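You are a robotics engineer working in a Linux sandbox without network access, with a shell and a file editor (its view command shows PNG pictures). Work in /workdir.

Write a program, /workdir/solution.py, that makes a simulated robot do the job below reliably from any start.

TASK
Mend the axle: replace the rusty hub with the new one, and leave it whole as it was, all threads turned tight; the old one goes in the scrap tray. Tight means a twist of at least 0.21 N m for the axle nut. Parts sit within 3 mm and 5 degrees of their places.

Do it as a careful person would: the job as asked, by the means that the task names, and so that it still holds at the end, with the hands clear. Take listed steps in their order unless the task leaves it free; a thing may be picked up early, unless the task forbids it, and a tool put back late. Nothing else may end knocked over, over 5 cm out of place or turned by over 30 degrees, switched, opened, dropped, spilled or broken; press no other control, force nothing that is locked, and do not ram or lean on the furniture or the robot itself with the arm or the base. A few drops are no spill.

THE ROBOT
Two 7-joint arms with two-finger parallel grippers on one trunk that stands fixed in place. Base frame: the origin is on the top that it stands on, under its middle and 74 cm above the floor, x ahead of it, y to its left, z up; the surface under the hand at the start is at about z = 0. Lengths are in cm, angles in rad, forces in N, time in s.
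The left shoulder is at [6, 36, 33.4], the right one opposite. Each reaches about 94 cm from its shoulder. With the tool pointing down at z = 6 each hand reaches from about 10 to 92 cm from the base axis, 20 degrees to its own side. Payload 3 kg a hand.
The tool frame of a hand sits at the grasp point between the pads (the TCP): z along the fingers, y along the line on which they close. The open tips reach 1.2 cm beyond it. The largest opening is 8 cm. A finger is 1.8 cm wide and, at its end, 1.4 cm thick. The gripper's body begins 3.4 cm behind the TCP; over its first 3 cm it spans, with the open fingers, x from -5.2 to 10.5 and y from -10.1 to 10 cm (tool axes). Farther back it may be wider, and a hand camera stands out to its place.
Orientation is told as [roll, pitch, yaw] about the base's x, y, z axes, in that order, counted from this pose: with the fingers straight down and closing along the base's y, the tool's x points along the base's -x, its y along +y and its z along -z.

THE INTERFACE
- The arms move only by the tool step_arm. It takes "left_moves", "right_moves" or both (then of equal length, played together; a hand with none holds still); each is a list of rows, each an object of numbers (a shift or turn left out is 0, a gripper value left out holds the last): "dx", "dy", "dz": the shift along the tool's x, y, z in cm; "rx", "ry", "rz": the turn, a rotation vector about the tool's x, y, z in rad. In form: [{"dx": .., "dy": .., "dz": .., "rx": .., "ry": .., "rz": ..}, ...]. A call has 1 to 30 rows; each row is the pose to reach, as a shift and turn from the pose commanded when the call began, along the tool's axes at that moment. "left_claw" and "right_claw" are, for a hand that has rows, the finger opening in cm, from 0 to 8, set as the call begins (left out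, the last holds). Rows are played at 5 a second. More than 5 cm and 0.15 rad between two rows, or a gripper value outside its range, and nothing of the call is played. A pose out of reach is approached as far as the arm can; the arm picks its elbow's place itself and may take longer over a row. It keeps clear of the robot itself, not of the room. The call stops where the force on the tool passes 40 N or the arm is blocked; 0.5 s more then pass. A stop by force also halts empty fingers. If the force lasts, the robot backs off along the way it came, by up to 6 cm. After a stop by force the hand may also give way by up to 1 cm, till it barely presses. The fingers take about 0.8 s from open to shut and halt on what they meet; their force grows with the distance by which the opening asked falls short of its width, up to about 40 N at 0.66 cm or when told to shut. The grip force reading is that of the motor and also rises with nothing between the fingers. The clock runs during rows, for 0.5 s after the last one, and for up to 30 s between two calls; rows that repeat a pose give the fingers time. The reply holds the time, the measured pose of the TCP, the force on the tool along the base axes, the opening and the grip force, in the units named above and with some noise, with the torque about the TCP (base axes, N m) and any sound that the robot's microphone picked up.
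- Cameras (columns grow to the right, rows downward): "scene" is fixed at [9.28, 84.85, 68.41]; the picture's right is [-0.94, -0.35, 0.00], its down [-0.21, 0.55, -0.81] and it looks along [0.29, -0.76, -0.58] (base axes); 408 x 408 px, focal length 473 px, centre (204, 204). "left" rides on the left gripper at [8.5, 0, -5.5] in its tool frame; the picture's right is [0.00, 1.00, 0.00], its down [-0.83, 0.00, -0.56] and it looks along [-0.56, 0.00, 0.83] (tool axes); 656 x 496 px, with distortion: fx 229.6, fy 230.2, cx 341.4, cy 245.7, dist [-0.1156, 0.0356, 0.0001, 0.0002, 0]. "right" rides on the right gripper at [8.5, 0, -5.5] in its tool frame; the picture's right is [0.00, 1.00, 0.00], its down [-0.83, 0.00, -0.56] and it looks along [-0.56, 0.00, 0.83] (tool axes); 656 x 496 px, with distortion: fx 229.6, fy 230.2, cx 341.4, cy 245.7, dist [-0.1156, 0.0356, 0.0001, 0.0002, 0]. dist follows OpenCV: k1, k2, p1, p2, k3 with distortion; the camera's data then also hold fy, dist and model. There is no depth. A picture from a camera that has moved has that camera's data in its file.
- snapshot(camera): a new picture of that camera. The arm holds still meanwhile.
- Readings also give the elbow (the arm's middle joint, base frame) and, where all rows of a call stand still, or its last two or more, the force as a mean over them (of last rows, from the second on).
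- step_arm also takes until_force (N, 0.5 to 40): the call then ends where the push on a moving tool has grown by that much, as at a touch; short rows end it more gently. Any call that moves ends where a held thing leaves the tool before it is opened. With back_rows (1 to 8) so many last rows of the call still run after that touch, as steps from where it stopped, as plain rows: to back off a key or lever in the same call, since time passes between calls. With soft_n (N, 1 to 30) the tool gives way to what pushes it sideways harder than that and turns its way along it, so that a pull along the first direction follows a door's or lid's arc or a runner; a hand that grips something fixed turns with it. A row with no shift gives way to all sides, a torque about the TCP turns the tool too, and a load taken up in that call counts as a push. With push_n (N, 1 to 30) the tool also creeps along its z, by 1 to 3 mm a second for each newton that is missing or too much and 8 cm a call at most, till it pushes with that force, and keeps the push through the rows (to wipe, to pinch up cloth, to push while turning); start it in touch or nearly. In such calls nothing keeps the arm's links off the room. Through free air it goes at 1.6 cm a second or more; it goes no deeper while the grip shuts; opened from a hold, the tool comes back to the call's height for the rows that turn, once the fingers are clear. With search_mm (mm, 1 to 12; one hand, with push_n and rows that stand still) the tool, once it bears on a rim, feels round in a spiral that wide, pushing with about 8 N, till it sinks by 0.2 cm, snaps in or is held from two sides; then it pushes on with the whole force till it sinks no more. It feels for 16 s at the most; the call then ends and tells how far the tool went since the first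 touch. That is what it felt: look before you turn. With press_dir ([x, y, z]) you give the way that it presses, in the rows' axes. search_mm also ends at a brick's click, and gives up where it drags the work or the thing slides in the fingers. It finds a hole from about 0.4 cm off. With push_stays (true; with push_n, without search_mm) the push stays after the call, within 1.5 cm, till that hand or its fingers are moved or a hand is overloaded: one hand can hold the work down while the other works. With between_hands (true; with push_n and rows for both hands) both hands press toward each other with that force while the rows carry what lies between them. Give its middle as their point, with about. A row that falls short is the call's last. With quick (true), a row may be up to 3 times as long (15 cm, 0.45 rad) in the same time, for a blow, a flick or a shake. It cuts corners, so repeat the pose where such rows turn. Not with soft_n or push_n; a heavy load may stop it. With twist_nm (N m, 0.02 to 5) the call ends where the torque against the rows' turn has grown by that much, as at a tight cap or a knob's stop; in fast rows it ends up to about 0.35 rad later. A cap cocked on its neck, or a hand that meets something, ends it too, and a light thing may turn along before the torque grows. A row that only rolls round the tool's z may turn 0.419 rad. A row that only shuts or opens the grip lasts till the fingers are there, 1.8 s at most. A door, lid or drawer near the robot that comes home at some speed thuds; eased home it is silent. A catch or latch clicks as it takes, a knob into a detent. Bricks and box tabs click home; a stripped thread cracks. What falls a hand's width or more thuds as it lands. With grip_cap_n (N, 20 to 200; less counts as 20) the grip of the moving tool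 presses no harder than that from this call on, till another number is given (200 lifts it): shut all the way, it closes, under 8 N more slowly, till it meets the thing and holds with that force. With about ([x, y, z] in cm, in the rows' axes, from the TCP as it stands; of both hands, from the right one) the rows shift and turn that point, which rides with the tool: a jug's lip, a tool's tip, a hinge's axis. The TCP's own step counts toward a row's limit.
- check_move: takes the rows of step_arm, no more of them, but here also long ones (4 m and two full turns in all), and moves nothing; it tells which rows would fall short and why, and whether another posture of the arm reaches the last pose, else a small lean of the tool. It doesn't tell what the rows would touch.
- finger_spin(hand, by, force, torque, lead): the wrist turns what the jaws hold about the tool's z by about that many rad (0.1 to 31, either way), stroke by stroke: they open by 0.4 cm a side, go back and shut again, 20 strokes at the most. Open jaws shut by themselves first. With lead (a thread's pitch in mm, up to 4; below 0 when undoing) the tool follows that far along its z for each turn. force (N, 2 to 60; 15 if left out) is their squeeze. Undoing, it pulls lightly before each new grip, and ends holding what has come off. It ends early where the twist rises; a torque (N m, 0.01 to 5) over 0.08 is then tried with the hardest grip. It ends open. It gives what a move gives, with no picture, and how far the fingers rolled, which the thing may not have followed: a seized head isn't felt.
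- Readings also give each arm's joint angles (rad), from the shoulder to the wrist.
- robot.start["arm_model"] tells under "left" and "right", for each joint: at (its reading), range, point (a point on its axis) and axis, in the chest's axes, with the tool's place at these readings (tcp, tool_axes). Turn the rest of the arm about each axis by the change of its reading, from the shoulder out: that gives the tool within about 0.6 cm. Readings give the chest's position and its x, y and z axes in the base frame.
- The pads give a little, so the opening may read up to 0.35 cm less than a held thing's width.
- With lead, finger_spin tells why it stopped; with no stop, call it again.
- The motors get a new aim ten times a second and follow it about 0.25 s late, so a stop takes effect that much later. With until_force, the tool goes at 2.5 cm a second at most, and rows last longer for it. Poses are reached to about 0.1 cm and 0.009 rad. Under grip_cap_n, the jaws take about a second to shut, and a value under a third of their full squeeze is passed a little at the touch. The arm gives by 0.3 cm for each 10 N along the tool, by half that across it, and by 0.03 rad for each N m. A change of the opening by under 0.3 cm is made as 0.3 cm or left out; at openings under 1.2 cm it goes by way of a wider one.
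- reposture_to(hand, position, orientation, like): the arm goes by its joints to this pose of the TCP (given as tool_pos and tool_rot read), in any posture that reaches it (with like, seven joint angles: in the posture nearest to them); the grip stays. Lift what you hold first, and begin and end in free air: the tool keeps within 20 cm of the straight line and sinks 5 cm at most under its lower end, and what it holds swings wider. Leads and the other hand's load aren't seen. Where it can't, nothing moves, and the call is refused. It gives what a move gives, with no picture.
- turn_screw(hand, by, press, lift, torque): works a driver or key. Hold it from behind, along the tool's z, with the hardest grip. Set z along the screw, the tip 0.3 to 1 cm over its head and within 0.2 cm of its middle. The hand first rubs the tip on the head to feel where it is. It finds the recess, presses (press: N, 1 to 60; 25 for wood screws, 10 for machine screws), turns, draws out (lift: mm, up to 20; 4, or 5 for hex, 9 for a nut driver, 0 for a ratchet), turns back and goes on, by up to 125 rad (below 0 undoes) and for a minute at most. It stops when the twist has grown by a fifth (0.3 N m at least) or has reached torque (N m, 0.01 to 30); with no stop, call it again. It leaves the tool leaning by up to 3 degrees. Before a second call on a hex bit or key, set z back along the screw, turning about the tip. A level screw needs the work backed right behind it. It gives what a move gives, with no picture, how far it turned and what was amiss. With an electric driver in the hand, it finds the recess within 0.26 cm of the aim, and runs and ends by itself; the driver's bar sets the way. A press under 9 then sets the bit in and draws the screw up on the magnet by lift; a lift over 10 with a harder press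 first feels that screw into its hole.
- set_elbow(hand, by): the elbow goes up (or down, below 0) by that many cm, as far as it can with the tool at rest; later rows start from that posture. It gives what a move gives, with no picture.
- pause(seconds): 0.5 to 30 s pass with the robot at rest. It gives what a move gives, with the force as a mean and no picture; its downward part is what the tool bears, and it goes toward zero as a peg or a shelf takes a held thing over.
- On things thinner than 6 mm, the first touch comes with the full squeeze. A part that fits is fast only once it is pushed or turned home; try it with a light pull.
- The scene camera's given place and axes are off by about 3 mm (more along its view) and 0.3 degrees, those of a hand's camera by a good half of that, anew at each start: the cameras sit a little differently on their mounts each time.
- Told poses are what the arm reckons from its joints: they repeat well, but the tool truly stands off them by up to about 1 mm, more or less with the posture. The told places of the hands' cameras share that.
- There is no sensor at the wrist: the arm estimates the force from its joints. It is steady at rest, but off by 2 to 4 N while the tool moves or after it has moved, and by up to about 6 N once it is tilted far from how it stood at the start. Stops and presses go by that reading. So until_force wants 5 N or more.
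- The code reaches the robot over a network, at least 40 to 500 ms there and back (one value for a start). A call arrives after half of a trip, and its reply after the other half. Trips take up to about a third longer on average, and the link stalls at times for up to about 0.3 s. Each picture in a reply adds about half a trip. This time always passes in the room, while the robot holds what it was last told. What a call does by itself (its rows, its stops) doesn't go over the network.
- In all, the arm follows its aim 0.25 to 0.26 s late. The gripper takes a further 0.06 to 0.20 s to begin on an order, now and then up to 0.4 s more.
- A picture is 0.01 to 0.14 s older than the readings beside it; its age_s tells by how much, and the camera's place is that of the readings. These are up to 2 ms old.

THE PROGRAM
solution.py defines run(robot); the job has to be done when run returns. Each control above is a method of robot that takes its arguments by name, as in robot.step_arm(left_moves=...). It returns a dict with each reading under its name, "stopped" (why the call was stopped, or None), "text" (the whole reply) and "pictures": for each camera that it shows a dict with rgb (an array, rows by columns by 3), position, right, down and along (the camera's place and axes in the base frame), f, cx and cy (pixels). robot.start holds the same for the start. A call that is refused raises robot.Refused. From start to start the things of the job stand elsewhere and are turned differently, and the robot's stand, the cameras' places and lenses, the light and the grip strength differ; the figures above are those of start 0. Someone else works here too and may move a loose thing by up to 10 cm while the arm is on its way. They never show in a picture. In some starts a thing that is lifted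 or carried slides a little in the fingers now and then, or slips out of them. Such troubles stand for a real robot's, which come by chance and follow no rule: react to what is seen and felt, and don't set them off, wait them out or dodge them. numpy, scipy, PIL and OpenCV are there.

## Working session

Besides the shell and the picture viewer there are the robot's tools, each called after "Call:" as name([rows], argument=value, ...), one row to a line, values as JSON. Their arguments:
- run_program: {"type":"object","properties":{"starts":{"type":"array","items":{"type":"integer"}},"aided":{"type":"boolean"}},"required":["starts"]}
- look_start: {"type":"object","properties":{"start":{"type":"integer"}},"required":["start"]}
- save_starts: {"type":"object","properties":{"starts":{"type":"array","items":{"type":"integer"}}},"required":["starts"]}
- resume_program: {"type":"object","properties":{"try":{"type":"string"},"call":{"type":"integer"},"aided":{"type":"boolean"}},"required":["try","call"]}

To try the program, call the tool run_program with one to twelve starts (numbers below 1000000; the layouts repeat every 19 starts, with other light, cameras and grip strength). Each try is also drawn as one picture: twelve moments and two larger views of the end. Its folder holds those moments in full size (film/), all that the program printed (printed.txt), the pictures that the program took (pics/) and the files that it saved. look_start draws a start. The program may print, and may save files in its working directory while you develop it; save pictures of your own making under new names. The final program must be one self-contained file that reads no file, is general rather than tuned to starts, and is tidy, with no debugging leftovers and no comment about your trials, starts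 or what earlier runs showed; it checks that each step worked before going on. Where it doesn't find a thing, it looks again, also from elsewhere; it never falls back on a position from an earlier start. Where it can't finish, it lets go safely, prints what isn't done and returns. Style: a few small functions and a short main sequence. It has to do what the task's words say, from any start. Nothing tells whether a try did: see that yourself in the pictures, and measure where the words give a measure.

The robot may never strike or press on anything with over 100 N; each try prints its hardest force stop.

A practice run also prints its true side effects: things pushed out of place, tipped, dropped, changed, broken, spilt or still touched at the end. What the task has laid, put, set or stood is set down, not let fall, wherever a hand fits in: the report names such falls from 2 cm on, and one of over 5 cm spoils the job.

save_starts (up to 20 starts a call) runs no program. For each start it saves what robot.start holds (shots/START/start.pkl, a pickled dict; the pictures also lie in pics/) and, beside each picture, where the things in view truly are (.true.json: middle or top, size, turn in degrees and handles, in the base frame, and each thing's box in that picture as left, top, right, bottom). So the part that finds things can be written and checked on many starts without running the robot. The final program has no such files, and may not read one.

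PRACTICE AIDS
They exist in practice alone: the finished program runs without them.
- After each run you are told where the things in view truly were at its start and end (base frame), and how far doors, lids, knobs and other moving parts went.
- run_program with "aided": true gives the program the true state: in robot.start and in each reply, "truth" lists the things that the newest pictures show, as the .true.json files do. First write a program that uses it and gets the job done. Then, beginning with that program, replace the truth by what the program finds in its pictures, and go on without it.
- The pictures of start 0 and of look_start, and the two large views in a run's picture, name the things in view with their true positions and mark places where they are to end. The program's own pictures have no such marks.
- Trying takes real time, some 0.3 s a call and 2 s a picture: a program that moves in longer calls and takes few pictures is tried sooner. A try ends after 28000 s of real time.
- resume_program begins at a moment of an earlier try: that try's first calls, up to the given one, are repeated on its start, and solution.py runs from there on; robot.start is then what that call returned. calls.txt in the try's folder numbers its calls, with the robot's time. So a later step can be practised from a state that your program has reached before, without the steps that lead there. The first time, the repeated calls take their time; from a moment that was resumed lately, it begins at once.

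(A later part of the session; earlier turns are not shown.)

```bash
cd /workdir && ls && cat mk.sh && wc -l src/*.py && cat src/a_see.py
```

```text
__pycache__
dev
lg.sh
mk.sh
pics
runs
shots
sm.sh
solution.py
src
src_v1
src_v2
src_v3
start0
v
#!/bin/sh
# mk.sh [debug files...]: build solution.py
cd /workdir; cat src/a_see.py src/b_move.py src/c_bench.py src/d_job.py "$@" > solution.py; python3 -m py_compile solution.py && wc -l solution.py
  380 src/a_see.py
  181 src/b_move.py
  208 src/c_bench.py
  450 src/d_job.py
   37 src/x_capdata.py
   14 src/x_data.py
   11 src/x_flip.py
    9 src/x_hub.py
   19 src/y_drops.py
   71 src/z_debug.py
 1380 total
"""Mend the axle: strip it, scrap the rusty hub and build it up again on the new one.

One arm works at a time, guided by its own camera. Lengths are in cm, angles in rad.
A pose is a 4 x 4 matrix; a part's own frame has its origin in the middle of its underside.
"""
from collections import namedtuple
from contextlib import suppress
from itertools import islice, product

import cv2
import numpy as np
from scipy import ndimage
from scipy.optimize import least_squares
from scipy.spatial.transform import Rotation

UP = np.array([0.0, 0.0, 1.0])


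class Setback(Exception):
    """A step did not work and can be tried again."""


class GiveUp(Exception):
    """The job cannot be finished."""


# ---------------------------------------------------------------- poses

def pose(position=(0, 0, 0), turn=(0, 0, 0)):
    """The pose with this position and rotation vector."""
    matrix = np.eye(4)
    matrix[:3, :3] = Rotation.from_rotvec(turn).as_matrix()
    matrix[:3, 3] = position
    return matrix


def tool_pose(position, yaw, lean=0.0, roll=0.0):
    """A pose of the hand; a lean raises the camera's side."""
    matrix = pose(position)
    matrix[:3, :3] = Rotation.from_euler("xyz", [roll, lean, yaw]).as_matrix() * [-1, 1, -1]
    return matrix


def shifted(matrix, shift):
    return pose(shift) @ matrix


def difference(start, end):
    """The shift and the rotation vector from one pose to the other."""
    turn = Rotation.from_matrix(end[:3, :3] @ start[:3, :3].T).as_rotvec()
    return np.r_[end[:3, 3] - start[:3, 3], turn]


def blend(start, end, share):
    """The pose that lies this share of the way from start to end."""
    change = share * difference(np.eye(4), np.linalg.inv(start) @ end)
    return start @ pose(change[:3], change[3:])


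def moved(matrix, points):
    return np.asarray(points) @ matrix[:3, :3].T + matrix[:3, 3]


def heading(vector):
    return np.arctan2(vector[1], vector[0])


def wrapped(angle, period=2 * np.pi):
    return (angle + period / 2) % period - period / 2


def grid(*axes):
    return np.stack(np.meshgrid(*axes, indexing="ij"), -1).reshape(-1, len(axes))


def ring(radius, z, angles, sides=0):
    """Points on a circle, or on a polygon with a flat that far out along x."""
    if sides:
        radius = radius / np.cos(wrapped(angles, 2 * np.pi / sides))
    return np.c_[radius * np.cos(angles), radius * np.sin(angles), np.full(len(angles), z)]


def around(count):
    return (np.arange(count) + 0.5) * 2 * np.pi / count


# ---------------------------------------------------------------- the things

Solid = namedtuple("Solid", "radius low high sides at bore", defaults=[0, (0, 0), -np.inf])
Rim = namedtuple("Rim", "radius z sides at", defaults=[0, (0, 0)])
Shape = namedtuple("Shape", "solids rims colour skin period")

STUDS = grid([-3.54, 3.54], [-3.54, 3.54])
HUB_SOLIDS = [Solid(2.6, 0, 5.2), Solid(6.1, 1.8, 2.6)] + [Solid(0.55, 2.6, 4.4, at=at) for at in STUDS]
HUB_RIMS = ([Rim(6.1, 2.6), Rim(2.6, 0), Rim(1.25, 0)] + [Rim(r, 5.2) for r in (2.6, 2.22, 1.85, 1.25)]
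            + [Rim(0.55, 4.4, at=at) for at in STUDS])
SHAPES = {
    "axle": Shape([Solid(7.5, 0, 0.8, 4), Solid(7.4, 4.2, 4.9), Solid(2.0, 0, 6.2), Solid(1.2, 0, 10.6),
                   Solid(1.0, 0, 13.3), Solid(0.42, 0, 15.2)],
                  [Rim(7.5, 0.8, 4), Rim(7.4, 4.93), Rim(2.0, 6.2)], "rust", Rim(8.5, 0.8), np.pi / 2),
    "rusty hub": Shape(HUB_SOLIDS, HUB_RIMS, "rust", Rim(4.4, 2.6), np.pi / 2),
    "new hub": Shape(HUB_SOLIDS, HUB_RIMS, "grey", Rim(4.0, 2.6), np.pi / 2),
    "spacer": Shape([Solid(1.8, 0, 0.9)], [Rim(1.8, 0), Rim(1.8, 0.9), Rim(1.07, 0.9)],
                    "grey", Rim(1.4, 0.45), 0),
    "nut": Shape([Solid(1.5, 0, 1.3, 6)], [Rim(1.5, 0.1, 6), Rim(1.5, 1.3, 6), Rim(1.0, 1.4)],
                 "yellow", Rim(1.25, 0.7), np.pi / 3),
    "cap": Shape([Solid(2.35, 0, 3.9), Solid(2.2, 0, 4.27)], [Rim(2.12, 0.03), Rim(2.55, 0.35), Rim(2.35, 3.9), Rim(2.2, 4.27)],
                 "grey", Rim(1.2, 2.15), 0),
    "tray": Shape([Solid(9.5, 0, 0.4, 4), Solid(9.5, 0, 3.5, 4, bore=9.1)], [Rim(9.5, 3.5, 4)],
                  "yellow", Rim(8.5, 2.0, 4), np.pi / 2),
}


def rim_points(rim, angles):
    return ring(rim.radius, rim.z, angles, rim.sides) + np.r_[rim.at, 0]


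def distance_to(things, points):
    """How far each point lies outside the nearest of these things (below 0: inside)."""
    nearest = np.full(points.shape[:-1], np.inf)
    for name, place in things.items():
        x, y, z = np.moveaxis(moved(np.linalg.inv(place), points), -1, 0)
        for solid in SHAPES[name].solids:
            out = np.hypot(x - solid.at[0], y - solid.at[1])
            if solid.sides:
                out = out * np.cos(wrapped(np.arctan2(y, x), 2 * np.pi / solid.sides))
            out = np.maximum(out - solid.radius, solid.bore - out)
            over = np.maximum(solid.low - z, z - solid.high)
            gap = np.where((out > 0) & (over > 0), np.hypot(out, over), np.maximum(out, over))
            nearest = np.minimum(nearest, gap)
    return nearest


def unhidden(points, eye, things):
    """Which of the points the eye sees past these things."""
    towards = (eye - points) / np.linalg.norm(eye - points, axis=1, keepdims=True)
    return (distance_to(things, points[:, None] + towards[:, None] * np.geomspace(0.2, 12, 20)[:, None]) > -0.04).all(1)


def outline(name, things, eye, spacing, gleams=(-0.5, 0, 0.5)):
    """Pairs of close points along those edges of a thing that the eye sees, in the thing's frame.

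    The cap's wall also shows by its flanks and, where it faces up, by gleams that run along it.
    """
    shape, place, pairs = SHAPES[name], things[name], []
    for rim in shape.rims:
        angles = around(12 * int(np.clip(rim.radius / spacing / 2, 1, 6)))
        pairs.append(np.stack([rim_points(rim, angles + d) for d in (0, 0.01)], 1))
    wall, seen_from = shape.solids[0], moved(np.linalg.inv(place), eye)
    if name == "cap" and np.hypot(*seen_from[:2]) > 2 * wall.radius:
        flank = np.arccos(wall.radius / np.hypot(*seen_from[:2]))
        angles = heading(seen_from) + np.r_[-flank, flank, gleams * int(abs(place[2, 2]) < 0.5)]
        for z in np.arange(wall.low + 0.8, wall.high, spacing):
            pairs.append(np.stack([ring(wall.radius, z + d, angles) for d in (0, 0.02)], 1))
    pairs = np.concatenate(pairs)
    return pairs[unhidden(moved(place, pairs[:, 0]), eye, things)]


# ---------------------------------------------------------------- pictures

class View:
    """A picture of the hand's camera, with its colours and edges."""

    def __init__(self, picture, opening, mount, white):
        self.picture, self.opening, self.mount = picture, opening, mount
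        self.eye = np.array(picture["position"])
        self.axes = np.array([picture["right"], picture["down"], picture["along"]])
        rgb = picture["rgb"].astype(np.float32) / np.float32(white)
        red, green, blue = cv2.split(cv2.GaussianBlur(rgb, (0, 0), 1.0) + 4)
        warmth = (red - blue) / (red + blue)
        table = (warmth < -0.08) & (warmth > -0.45) & (blue > green) & (green > 1.08 * red)
        self.layers = {"table": table, "grey": ~table & (abs(warmth) < 0.22),
                       "rust": (warmth > 0.22) & (2 * green < red + blue),
                       "yellow": (warmth > 0.22) & (2 * green >= red + blue)}
        self.layers["hollow"] = self.layers["grey"] & (green < 0.9 * np.median(green[:300]))
        self.tone = cv2.GaussianBlur(np.sqrt(rgb), (0, 0), 0.8)
        du, dv = (cv2.Scharr(self.tone, -1, *order, scale=1 / 32) for order in ((1, 0), (0, 1)))
        uu, vv, uv = (cv2.GaussianBlur(p.sum(2), (0, 0), 1.0) for p in (du * du, dv * dv, du * dv))
        self.slant = ((uu - vv + 2j * uv) / (uu + vv + 0.15)).astype(np.complex64)

    def project(self, points, mount=None):
        """The pixels of these points, and whether they are in the picture and clear of the hand."""
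        mount = self.mount if mount is None else mount
        x, y, depth = np.moveaxis(moved(pose(mount[:3], mount[3:]), (points - self.eye) @ self.axes.T), -1, 0)
        x, y = x / np.maximum(depth, 0.1), y / np.maximum(depth, 0.1)
        lens, square = self.picture, x * x + y * y
        k1, k2, p1, p2, k3 = lens["dist"]
        gain = 1 + square * (k1 + square * (k2 + square * k3))
        u = lens["f"] * (x * gain + 2 * p1 * x * y + p2 * (square + 2 * x * x)) + lens["cx"]
        v = lens["fy"] * (y * gain + 2 * p2 * x * y + p1 * (square + 2 * y * y)) + lens["cy"]
        rows, columns = self.slant.shape
        inner, outer = (self.opening / 2 - 0.2) / 10.8, (self.opening / 2 + 1.9) * (0.075 + 0.11 * y)
        hand = (y > 0.68) | ((y > 0.22) & (abs(x) > inner) & (abs(x) < outer + 0.25 * (y - 0.22)))
        shown = (depth > 1) & (square < 4) & (u > 2) & (u < columns - 3) & (v > 2) & (v < rows - 3) & ~hand
        return u + 1j * v, shown

    def read(self, layer, points):
        """A layer's values at these points, and where they are known."""
        pixels, shown = self.project(points)
        pixels = np.where(shown, pixels + 0.5 + 0.5j, 0)
        return layer[pixels.imag.astype(int), pixels.real.astype(int)] * shown, shown

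    def edge_match(self, pairs):
        """Near 1 where the picture has an edge along a pair of points, around 0 elsewhere."""
        along = np.diff(self.project(pairs)[0])[..., 0]
        slant, shown = self.read(self.slant, pairs[..., 0, :])
        return -(slant * np.exp(-2j * np.angle(along))).real, shown

    def edges_near(self, pairs, reach):
        """The strongest edge across each pair: which pairs have one, its pixel and its normal."""
        pixels, shown = self.project(pairs)
        normals = 1j * np.exp(1j * np.angle(pixels[:, 1] - pixels[:, 0]))
        steps = np.arange(-reach - 0.5, reach + 0.6, 0.25)
        line = pixels[:, :1] + normals[:, None] * steps
        tones = np.stack([ndimage.map_coordinates(channel, [line.imag, line.real], order=1, mode="nearest")
                          for channel in cv2.split(self.tone)], -1)
        rise = ndimage.gaussian_filter1d(np.linalg.norm(tones[:, 4:] - tones[:, :-4], axis=2), 1.5, mode="nearest")
        best = rise.argmax(1)
        found = shown[:, 0] & (best > 0) & (best < rise.shape[1] - 1) & (rise.max(1) > 0.3)
        return found, (pixels[:, 0] + normals * steps[2:-2][best])[found], normals[found]


def share(readings):
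    """The mean of what several views read, along the last axis; what is mostly unseen counts less."""
    total = sum(values.sum(-1) for values, _ in readings)
    count = sum(shown.sum(-1) for _, shown in readings)
    return total / np.maximum(count, 0.6 * readings[0][1].shape[-1] * min(len(readings), 2) + 1e-9)


def colour_share(name, place, views, shifts=np.zeros(3)):
    """How much of a thing at this place, or shifted from it, shows the thing's colour."""
    shape = SHAPES[name]
    skin = moved(place, rim_points(shape.skin, around(8))) + shifts[..., None, :]
    if name == "cap":  # its sides mirror the table
        skin = skin + 1.9 * UP
    return share([view.read(view.layers[shape.colour], skin) for view in views])


def side_match(name, place, views):
    """A small gain or loss, by whether the pictures show the new hub's brass studs or the cap's hollow mouth."""
    signs = [0.0]
    for view in views:
        eye = moved(np.linalg.inv(place), view.eye)
        if name == "new hub" and eye[2] > 5:
            brass, shown = view.read(view.layers["yellow"], moved(place, np.c_[STUDS, np.full(4, 3.8)]))
            signs.extend(4.0 * brass[shown] - 2)
        for z, outward in ((0, -1), (4.3, 1)):
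            if name == "cap" and outward * (eye[2] - z) > 0.2 * np.linalg.norm(eye - z * UP):
                hollow, shown = view.read(view.layers["hollow"], moved(place, ring(1.2, z, around(8))))
                signs.extend(outward * (1 - 2.0 * hollow[shown]))
    return 0.15 * np.mean(signs)


def edge_share(name, things, views, shifts=np.zeros(3), least=20):
    """How well the pictures show the outline of a thing at its place, or shifted from it.

    It counts for less where fewer than least points of it are seen in a picture.
    """
    outlines = [moved(things[name], outline(name, things, view.eye, 0.5)) for view in views]
    readings = [view.edge_match(pairs + shifts[..., None, None, :]) for view, pairs in zip(views, outlines)]
    count = sum(shown.sum(-1) for _, shown in readings)
    return sum(values.sum(-1) for values, _ in readings) / np.maximum(count, least * len(views))


def shows_through(name, place, others, views):
    """How well the pictures show those edges of the other things that a thing at this place would hide."""
    values = [np.zeros(5 * len(views))]
    for view, other in product(views, others):
        pairs = moved(others[other], outline(other, others, view.eye, 0.2, ()))
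        match, shown = view.edge_match(pairs[~unhidden(pairs[:, 0], view.eye, {name: place})])
        values.append(match[shown])
    return np.concatenate(values).mean()


def fit(names, things, views, spread, mount_spread=None):
    """Move the named things as one till their edges lie on those in the pictures.

    spread says how far off they may be: across their axis, along it and in tilt. With mount_spread
    the camera's mount is corrected as well. Returns the new places.
    """
    first, mount, (across, along, tilt) = things[names[0]], views[0].mount, spread
    scales = np.r_[across, across, along, tilt, tilt, 0.1 * bool(SHAPES[names[0]].period), mount_spread or []]
    relative = {name: np.linalg.inv(first) @ things[name] for name in names}
    start, values = mount.copy(), np.zeros(len(scales))

    def state(values):
        change = values * scales
        return first @ pose(change[:3], change[3:6]), start + change[6:] if mount_spread else start

    def misfit(values):
        place, mounted = state(values)
        gaps = [((view.project(moved(place, points), mounted)[0] - pixels) / normals).real
                for view, points, pixels, normals in sightings]
        gaps = np.concatenate(gaps)
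        return np.r_[np.sign(gaps) * np.sqrt(np.log1p((gaps / 0.5) ** 2)) * 0.5, values]

    places = {name: things[name] for name in names}
    for reach in (4, 2.5, 1.5, 1.5):
        sightings = []
        for view in views:
            pairs = np.concatenate([moved(relative[name], outline(name, things | places, view.eye, 0.2, ()))
                                    for name in names])
            found, pixels, normals = view.edges_near(moved(places[names[0]], pairs), reach)
            sightings.append((view, pairs[found, 0], pixels, normals))
        values = least_squares(misfit, values, max_nfev=12).x
        place, mount[:] = state(values)
        places = {name: place @ relative[name] for name in names}
    return places


def best_shift(name, things, views, shifts):
    """The thing's place, shifted to where its outline matches best."""
    return shifted(things[name], shifts[edge_share(name, things, views, shifts).argmax()])


def best_turn(name, things, views):
    """The thing's place, turned about its own axis to where its outline matches best."""
    period = SHAPES[name].period
    turns = [things[name] @ pose(turn=angle * UP) for angle in np.arange(-period / 2, period / 2, 0.05)]
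    return max(turns, key=lambda turn: edge_share(name, things | {name: turn}, views, least=500), default=things[name])


def matches(name, rest, spots, views):
    """How well the pictures show a thing that lies in this way, at each of the spots."""
    colour, scores = colour_share(name, rest, views, spots), np.zeros(len(spots))
    likely = np.argsort(-colour)[:min(3000, max(1, np.sum(colour > 0.4)))]
    eyes = [view.eye - spots[0] if np.ptp(spots[:, 0]) < 10 else 100 * UP for view in views]
    readings = [view.edge_match(moved(rest, outline(name, {name: rest}, eye, 0.7)) + spots[likely, None, None])
                for view, eye in zip(views, eyes)]
    scores[likely] = share(readings) * np.minimum(colour[likely] / 0.7, 1)
    return scores


def search(name, rests, spots, views):
    """The best place among the spots for each of these ways to lie, the likeliest first."""
    scores = np.array([matches(name, rest, spots, views) for rest in rests])
    return [shifted(rests[way], spots[scores[way].argmax()]) for way in np.argsort(-scores.max(1))]


class Room:
    """Where the table is bare, and what else stands on it.

    Space is empty above every point behind which some picture shows the table or a known thing.
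    """

    CORNER, SIZE = np.array([-8, -55, 0]), (92, 130, 46)

    def __init__(self, views, things):
        cells = grid(*map(np.arange, self.SIZE)) + self.CORNER
        empty = np.any([view.read(self.open_ground(view, things), cells)[0] for view in views], 0).reshape(self.SIZE)
        empty[..., 29] = True
        heights, table = empty.argmax(2), np.zeros(self.SIZE[:2], np.uint8)
        cv2.fillConvexPoly(table, cv2.convexHull(cv2.findNonZero(np.uint8(heights == 0))), 1)
        covered = ndimage.binary_opening(ndimage.binary_erosion(table, iterations=2) & (heights > 0))
        self.gaps = ndimage.distance_transform_edt(np.arange(self.SIZE[2]) >= (heights * covered)[..., None])
        self.bare = ndimage.distance_transform_edt(table & ~covered)

    @staticmethod
    def open_ground(view, things):
        ground = cv2.morphologyEx(np.uint8(view.layers["table"]), cv2.MORPH_OPEN, np.ones((5, 5)))
        for name, place in things.items():
            for solid in SHAPES[name].solids:
                hull = [ring(solid.radius + 1.2, z, around(24), solid.sides) for z in (solid.low, solid.high + 2)]
                pixels, shown = view.project(moved(place, np.concatenate(hull)))
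                if shown.any():
                    cv2.fillConvexPoly(ground, cv2.convexHull(np.int32(np.c_[pixels.real, pixels.imag][shown])), 1)
        return ground

    def gap(self, points):
        """The distance from these points to the nearest obstacle."""
        return ndimage.map_coordinates(self.gaps, np.moveaxis(points - self.CORNER, -1, 0), order=1, mode="nearest")

    def in_sight(self, points, eye):
        """Whether the eye sees these points well clear of all obstacles."""
        rays = points[..., None, :] + np.linspace(0, 0.8, 16)[:, None] * (eye - points)[..., None, :]
        return self.gap(rays).min(-1) > 2

    def bare_around(self, points):
        """How far the table is bare around these points."""
        return ndimage.map_coordinates(self.bare, (points - self.CORNER)[:, :2].T, order=1)
```

```bash
cd /workdir && cat src/b_move.py
```

```text
# ---------------------------------------------------------------- the arms

WRIST_MIDDLE = -0.785  # of the last joint's range
ROW_KEYS = ("dx", "dy", "dz", "rx", "ry", "rz")


def angles_of(tool):
    """Yaw, lean and roll of a hand's pose."""
    return Rotation.from_matrix(tool[:3, :3] * [-1, 1, -1]).as_euler("xyz")[::-1]


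def between(start, end, step, turn=0.12, yaw_near=0.0):
    """Evenly spaced poses of the hand after start, up to end; the yaw turns by about yaw_near."""
    first, last = (np.r_[tool[:3, 3], angles_of(tool)] for tool in (start, end))
    change = last - first
    change[3] = yaw_near + wrapped(change[3] - yaw_near)
    count = int(np.ceil(max(np.linalg.norm(change[:3]) / step, np.linalg.norm(change[3:]) / turn, 1)))
    return [tool_pose(values[:3], *values[3:]) for values in np.linspace(first, first + change, count + 1)[1:]]


class Hand:
    """One arm with its camera, moved by poses in the base frame: pose is the measured one, aimed the commanded."""

    def __init__(self, robot, side):
        self.robot, self.side, self.sign = robot, side, 1 if side == "left" else -1
        self.shoulder = np.array([6.0, 36.0 * self.sign, 33.4])
        self.rest = tool_pose((32, 60 * self.sign, 48), 0.7 * self.sign)
        self.plain = tool_pose((60, 24 * self.sign, 43), 0)
        self.mount = np.zeros(6)  # how far the camera sits off its told place
        self.white = np.median(robot.start["pictures"][side]["rgb"][450:, 150:500], (0, 1))  # the gripper's body
        self.heard = []
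        self.note(robot.start)

    def note(self, reply):
        roll, lean, yaw = reply[f"{self.side}_tool_rot"]
        self.aimed = self.pose = tool_pose(reply[f"{self.side}_tool_pos"], yaw, lean, roll)
        self.opening, self.elbow = reply[f"{self.side}_opening"], np.array(reply[f"{self.side}_elbow"])
        self.joints = np.array(reply[f"{self.side}_joint angles"])
        self.stopped = reply.get("stopped") or ""
        self.heard += [line for line in reply.get("text", "").splitlines() if line.startswith("heard")]

    def look(self):
        picture = self.robot.snapshot(camera=self.side)["pictures"][self.side]
        return View(picture, self.opening, self.mount, self.white / self.white[1])

    def span(self, points):
        """How far out from the shoulder these points lie."""
        return np.linalg.norm((points - self.shoulder)[..., :2], axis=-1)

    def yaw_at(self, point, twist=0.0):
        """The hand's yaw at this point with the last joint at this angle."""
        return heading(point - self.shoulder) + self.sign * twist

    def twist_at(self, tool):
        """The last joint's angle at this pose."""
        turn = self.sign * (angles_of(tool)[0] - self.yaw_at(tool[:3, 3]))
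        return WRIST_MIDDLE + wrapped(turn - WRIST_MIDDLE)

    def wrist_at(self, tool):
        """Where the forearm ends at this pose."""
        behind = moved(tool, (0, 0, -21))
        inward = np.cross(tool[:3, 2], np.cross(self.shoulder - behind, tool[:3, 2]))
        return behind + 8.8 * inward / np.linalg.norm(inward)

    def stretch(self, tool):
        return np.linalg.norm(self.wrist_at(tool) - self.shoulder)

    def strain(self, tool):
        """How awkward a pose is: the elbow folded or stretched, the wrist straight, or the hand far round."""
        arm, twist = self.wrist_at(tool) - self.shoulder, self.twist_at(tool)
        reach, outward = self.stretch(tool), arm[:2] / np.linalg.norm(arm[:2])
        slope = np.arcsin(arm[2] / reach) - np.arccos(np.clip((reach ** 2 + 475) / (78.6 * reach), -1, 1)) - 0.21
        bend = tool[:3, 2] @ np.r_[np.sin(slope) * outward, -np.cos(slope)]
        return (0.3 * max(0, 28 - reach, reach - 64) + 4 * max(0, 0.3 - bend)
                + 0.5 * abs(twist) + 3 * max(0, abs(twist - WRIST_MIDDLE) - 2.2) + 0.2 * abs(twist - self.joints[6]))

    def balls(self, tool, opening):
        """Centres and radii of balls that cover the fingers, the body, the camera and the wrist."""
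        half = opening / 2
        balls = np.array([(0, half + 0.7, 0.3, 0.9), (0, half + 1.0, -1.3, 1.2), (0, half + 1.8, -3, 1.4),
                          (0, 0, -6.2, 2.8), (0, 3.6, -6.2, 2.8), (0, 7.3, -6.2, 2.8), (0, 6.5, -8.5, 3.4),
                          (-3, 0, -5.6, 2.3), (-3, 3.5, -5.6, 2.3), (-3, 7, -5.6, 2.3), (4.5, 0, -6, 2.6),
                          (1.6, 8.7, -4.9, 1.6), (-1.2, 8.7, -4.9, 1.6), (1.6, 5.6, -4.9, 1.6),
                          (8.3, 1.5, -5.7, 2.4), (0, 0, -13, 5.5), (0, 0, -19, 6), (0, 0, -25, 6)])
        balls = np.unique(np.vstack([balls, balls * [1, -1, 1, 1]]), axis=0)
        return np.vstack([moved(tool, balls[:, :3]), self.wrist_at(tool)]), np.r_[balls[:, 3], 6]

    def route(self, target, step, turn=0.12):
        """Poses on the straight way to the target, turning the way that keeps the wrist in its range."""
        swing = wrapped(self.yaw_at(target[:3, 3]) - self.yaw_at(self.aimed[:3, 3]))
        return between(self.aimed, target, step, turn, swing + self.sign * (WRIST_MIDDLE - self.joints[6]))

    def moves(self, path):
        rows = [difference(np.eye(4), np.linalg.inv(self.aimed) @ tool) for tool in path]
        return {f"{self.side}_moves": [dict(zip(ROW_KEYS, map(float, row))) for row in rows]}

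    def reaches(self, target, above):
        """Whether the arm gets above the target and from there down to it."""
        path = self.route(shifted(target, above * UP), 25, 0.8) + [target]
        return "every row is in reach" in self.robot.check_move(**self.moves(path))["text"]

    def play(self, path, **options):
        """Play poses as rows. Returns False if the arm stopped on the way."""
        for first in range(0, len(path), 24):
            rows = path[first:first + 24]
            self.note(self.robot.step_arm(**self.moves(rows), **options))
            if "left the tool" in self.stopped:
                raise Setback("it slipped out of the fingers")
            if self.stopped:
                return False
            if np.linalg.norm(difference(self.pose, rows[-1])[:3]) < 0.25:
                self.aimed = blend(rows[-1], self.pose, 0.3)
        return True

    def go(self, *stations, step=4.0):
        """Move through free air."""
        path = [tool for a, b in zip((self.aimed,) + stations, stations) for tool in between(a, b, step)]
        if not self.play(path + path[-1:]):
            raise Setback(f"the arm was stopped ({self.stopped})")
        if np.linalg.norm(difference(self.pose, stations[-1])[:3]) > 1.5:
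            raise Setback("the arm did not get there")

    def aim(self, target):
        """Go to a pose close by, as exactly as the arm can."""
        for slack in (0.07, 0.11, 0.11):
            if np.linalg.norm(difference(self.pose, target) * [1, 1, 0.3, 4, 4, 2]) > slack:
                self.go(target, step=1.0)

    def raise_elbow(self):
        """Bring the elbow back up if it has swung out to a side."""
        sideways = np.cross(UP, self.wrist_at(self.pose) - self.shoulder)
        if abs((self.elbow - self.shoulder) @ sideways) > 9 * np.linalg.norm(sideways):
            self.note(self.robot.set_elbow(hand=self.side, by=20))

    def tangled(self):
        return abs(self.joints[2]) > 1.4 or abs(self.joints[4]) > 1.9

    def untangle(self):
        """Take a plain posture high above the table, at a place where the upper arm stands straight up."""
        self.rise(max(self.plain[2, 3] - self.pose[2, 3], 0.1), step=4.0)
        self.play(self.route(self.plain, 4.0))
        with suppress(self.robot.Refused):
            self.note(self.robot.reposture_to(hand=self.side, position=self.plain[:3, 3].tolist(),
                                              orientation=[0, 0, 0], like=[0, 0, 0, 1.8, 0, 1.35, 0]))

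    def rise(self, height, step=2.0):
        self.go(shifted(self.aimed, height * UP), step=step)

    def feel(self, height, step=0.3):
        """Go straight up or down to this height, or till something is in the way. Returns True in that case."""
        path = between(self.aimed, shifted(self.aimed, (height - self.aimed[2, 3]) * UP), step)
        return not self.play(path + path[-1:], until_force=8)

    def press(self, force, rows=2, **options):
        """Push straight down with this force."""
        down = self.pose[:3, :3].T @ -UP
        self.play([self.aimed] * rows, push_n=force, press_dir=[float(v) for v in down], **options)
        self.aimed = self.pose

    def jaws(self, opening):
        if abs(min(opening, 8) - self.opening) > 0.3:
            self.play([self.aimed], **{f"{self.side}_claw": float(min(opening, 8))})

    def spin(self, way, goal, **options):
        """Turn the nut between the fingers some way down (1) or up (-1) its thread. Returns True at the goal."""
        self.note(self.robot.finger_spin(hand=self.side, by=25 * way, force=30, lead=1.5 * way, **options))
        if self.stopped and goal not in self.stopped:
            raise Setback(f"it does not turn as it should ({self.stopped})")
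        return bool(self.stopped)

    def tug(self):
        """Grip and pull lightly. Returns True if the thing comes along, else lets go of it."""
        start = self.aimed
        self.jaws(0)
        if not self.feel(start[2, 3] + 0.8, 0.1):
            return True
        self.jaws(self.opening + 1.6)
        self.aim(start)
        return False
```

```bash
cd /workdir && cat src/c_bench.py
```

```text
# ---------------------------------------------------------------- what is where

Part = namedtuple("Part", "seat grip height lean either_way")
HUB = Part(seat=6.2, grip=4.75, height=5.2, lean=0.65, either_way=False)  # the lean keeps the palm off the axle
PARTS = {"cap": Part(11.5, 2.7, 4.4, 0.0, False), "nut": Part(12.3, 1.4, 1.4, 0.0, True),
         "spacer": Part(11.4, 1.38, 0.9, 0.0, True), "rusty hub": HUB, "new hub": HUB}
LEAST_MATCH = {"cap": 0.42, "nut": 0.5, "spacer": 0.42, "rusty hub": 0.3, "new hub": 0.4, "tray": 0.5}
AXLE_TIP, THREAD_START, TRAY_FLOOR = 15.2, 13.3, 0.4
LEANS = (-0.4, 0.9)  # as far as the hand can lean close to the table
TABLE = grid(np.arange(0, 80, 0.5), np.arange(-55, 70, 0.5), [0.0])


def middle(name, place):
    return moved(place, max(solid.high for solid in SHAPES[name].solids) / 2 * UP)


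def hull(name, place, count=None):
    """Points on the corners of a thing, or of its first so many solids."""
    return moved(place, np.concatenate([rim_points(Rim(solid.radius, z, solid.sides, solid.at), around(24))
                                        for solid in SHAPES[name].solids[:count] for z in (solid.low, solid.high)]))


def radius_of(name):
    return np.ptp(hull(name, pose())[:, 0]) / 2


def width(name, grip):
    """How wide a part is between the fingers, when it lies like this in the hand's frame."""
    return np.ptp(hull(name, grip, 1)[:, 1])


def resting(name, place, spot):
    """A thing that is turned like this, let down with its middle over the spot."""
    return shifted(place, spot - np.r_[middle(name, place)[:2], hull(name, place)[:, 2].min()])


def tilt_of(place):
    return np.arccos(np.clip(place[2, 2], -1, 1))


def upright(place):
    return tilt_of(place) < 0.12


def propped(place):
    """Whether a part that is turned like this needs something to lean on."""
    return abs(np.sin(2 * tilt_of(place))) > 0.24


def levelled(name, place):
    """A thing turned about its middle till it stands or lies level."""
    tilt, axis = np.round(tilt_of(place) / (np.pi / 2)) * np.pi / 2, np.cross(UP, place[:3, 2])
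    level = pose(turn=(tilt - tilt_of(place)) * axis / max(np.linalg.norm(axis), 1e-9)) @ place
    if tilt > 2 and PARTS[name].either_way:
        level = level @ pose(turn=(np.pi, 0, 0))
    return shifted(level, middle(name, place) - middle(name, level))


def settled(name, place):
    """How a part comes to rest when it is let go on a level top."""
    return resting(name, levelled(name, place), np.r_[middle(name, place)[:2], hull(name, place)[:, 2].min()])


def rests(name):
    """The ways in which a thing may lie, each with its middle over the origin."""
    ways = [pose(turn=yaw * UP) for yaw in np.arange(0, SHAPES[name].period + 0.01, 0.13)]
    tilts = [(0.25, 8), (0.5, 12), (0.8, 12), (np.pi / 2, 24)]
    if name == "cap":
        tilts.append((np.pi, 1))
    if name in PARTS:
        ways += [pose(turn=yaw * UP) @ pose(turn=(0, tilt, 0)) for tilt, count in tilts for yaw in around(count)]
    return [resting(name, way, np.zeros(3)) for way in ways]


def grasps(name, place, ease=0.0, by_ends=False):
    """The hand's poses for taking a part. The fingers close level, across its axis or else on its ends.

    A toppled part is taken at a lean that leaves room for turning it upright; ease changes the lean.
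    """
    part, tilt, yaw = PARTS[name], tilt_of(place), heading(place[:3, 2])
    if np.sin(tilt) < 0.12:
        lean = part.lean if tilt < 1 else LEANS[1]
        ways = [(heading(place[:3, 1]) + turn, lean) for turn in np.arange(0, 6.28, SHAPES[name].period or np.pi / 8)]
    elif by_ends:
        ways = [(yaw + side * np.pi / 2, 0) for side in (1, -1) if np.sin(tilt) > 0.97]
    else:
        ways = [(yaw + turn, part.lean + np.cos(turn) * ahead) for turn in (0, np.pi)
                for ahead in [tilt] + [tilt - np.pi] * int(part.either_way and tilt > 1.3)]
    along = part.grip if tilt < np.pi / 2 else part.height - part.grip
    if np.sin(tilt) > 0.65 and "hub" not in name:
        along = part.height / 2
    point, tools = moved(place, along * UP), []
    for yaw, lean in ways:
        lean = np.clip(np.clip(lean, *LEANS) + ease, *LEANS)
        lowest = hull(name, place)[:, 2].min() + 1.2 * np.cos(lean) + 0.9 * abs(np.sin(lean)) + 0.18
        tools.append(tool_pose(np.r_[point[:2], max(point[2], lowest)], yaw, lean))
    return tools


class Bench(dict):
    """The places of the things of the job, by name, and the room around them."""

    room = None

    def others(self, *names):
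        return {name: place for name, place in self.items() if name not in names}

    def over_axle(self, point, within=2.0):
        return "axle" in self and np.hypot(*(point - self["axle"][:3, 3])[:2]) < within and point[2] > HUB.seat - 0.5

    def on_axle(self, name):
        return self.over_axle(middle(name, self[name]))

    def stack(self):
        return ["axle"] + [name for name in PARTS if name in self and self.on_axle(name)]

    def seat(self, name):
        return self["axle"] @ pose(PARTS[name].seat * UP)

    def seated(self, name):
        return np.linalg.norm(difference(self[name], self.seat(name))[:3]) < 0.3 and upright(self[name])

    def in_tray(self, name):
        corners = moved(np.linalg.inv(self["tray"]), hull(name, self[name]))
        return abs(corners[:, :2]).max() < 9.2 and corners[:, 2].min() < 1

    def ledges(self, name):
        """Where a thing can come to lie: on the bare table, on the other things and along the axle."""
        things, spots = self.others(name), [TABLE[self.room.bare_around(TABLE) > 0.5]]
        if name not in PARTS:
            return spots[0]
        for other, place in things.items():
            for solid in SHAPES[other].solids:
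                if solid.radius > 3 and solid.bore < 0:
                    steps = np.arange(-solid.radius, solid.radius, 0.5)
                    spots.append(moved(place, grid(steps, steps, [solid.high])))
        spots, half, steps = np.concatenate(spots), PARTS[name].height / 2, np.arange(-1.2, 1.3, 0.4)
        threaded = moved(self["axle"], grid(steps, steps, np.arange(PARTS[name].seat, AXLE_TIP + 0.1, 0.3)))
        return np.vstack([spots[distance_to(things, spots + half * UP) > 0.8 * half], threaded])

    def possible(self, name, place):
        """Whether a thing can lie like this among the others."""
        gap = distance_to(self.others(name), hull(name, place)).min()
        return gap > -0.35 and (gap < 0.8 or not propped(place))

    def refine(self, name, place, views, reach):
        """Move a thing from this place to where it matches the pictures. Returns how well it does, and the place."""
        things, steps = self | {name: place}, np.arange(-reach, reach + 0.01, 0.125)
        shifts, spread = grid(steps, steps, [0.0]), (0.3, 0.08, 0.0)
        if not upright(place):
            spread = (0.3, 0.3, 0.1 if propped(place) else 0.01)
        elif self.over_axle(place[:3, 3], 0.5):
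            shifts, spread = grid([0.0], [0.0], steps), (0.1, 0.2, 0.03)
            things[name] = best_turn(name, things, views)
        things[name] = best_shift(name, things, views, shifts)
        things[name] = best_turn(name, things, views)
        things |= fit([name], things, views, spread)
        match = edge_share(name, things, views) * min(colour_share(name, things[name], views) / 0.5, 1)
        match -= max(0, shows_through(name, things[name], self.others(name), views) - 0.3)
        return match, things[name] if propped(things[name]) else levelled(name, things[name])

    def measure(self, name, views, reach):
        """Correct a thing's place from pictures. Returns False if it isn't within reach of where it was."""
        match, place = self.refine(name, self[name], views, reach)
        if match < 0.75 * LEAST_MATCH[name]:
            return False
        self[name] = place
        return True

    def measure_axle(self, view, *without):
        """Correct the axle's place for the arm's present posture."""
        self.update(fit([name for name in self.stack() if name not in without], self, [view], (0.08, 0.02, 0.0)))

    def guesses(self, name, views, last, tried):
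        """Untried spots where these pictures suggest a missing thing, the likeliest first."""
        spots, ways = self.ledges(name), rests(name)
        around_it, within = ring(radius_of(name) + 2, 0, around(8)), ring(radius_of(name) / 2, 0.5, around(8))
        scores, counts = np.zeros((2, len(spots)))
        for view in views:
            ground = Room.open_ground(view, self)
            seen = self.room.in_sight(spots, view.eye) & (share([view.read(ground, spots[:, None] + around_it)]) > 0.4)
            likely = seen & (colour_share(name, ways[0], [view], spots) > 0.1)
            if likely.any():
                strange = 1 - share([view.read(ground, spots[likely, None] + within)])
                scores[likely] += np.max([matches(name, way, spots[likely], [view]) for way in ways], 0) * (1 + strange)
            counts += seen
        scores *= (1 + np.exp(-np.linalg.norm((spots - last)[:, :2], axis=1) / 12)) / (counts + 0.5)
        for spot in spots[np.argsort(-scores)[:np.sum(scores > 0.2)]]:
            if all(np.hypot(*(spot - other)[:2]) > 2.5 for other in tried):
                tried.append(spot)
                yield spot

    def recognise(self, name, near, views):
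        """Work out how a missing thing would lie near this point. Returns how well that matches, and the place."""
        spots = self.ledges(name)
        spots = spots[np.linalg.norm((spots - near)[:, :2], axis=1) < 3]
        spots = (spots[:, None] + grid([0, 0.25], [0, 0.25], [0])).reshape(-1, 3)
        likely = search(name, rests(name), spots, views) if len(spots) else []
        match, place = 0, None
        for leaning, count in ((False, 5), (True, 3)):
            for guess in [guess for guess in likely if propped(guess) == leaning][:count]:
                score, guess = self.refine(name, guess, views, 0.25)
                score += side_match(name, guess, views) - 0.08 * propped(guess) - 0.15 * (not self.possible(name, guess))
                if score > match:
                    match, place = score, guess
        return match, place
```

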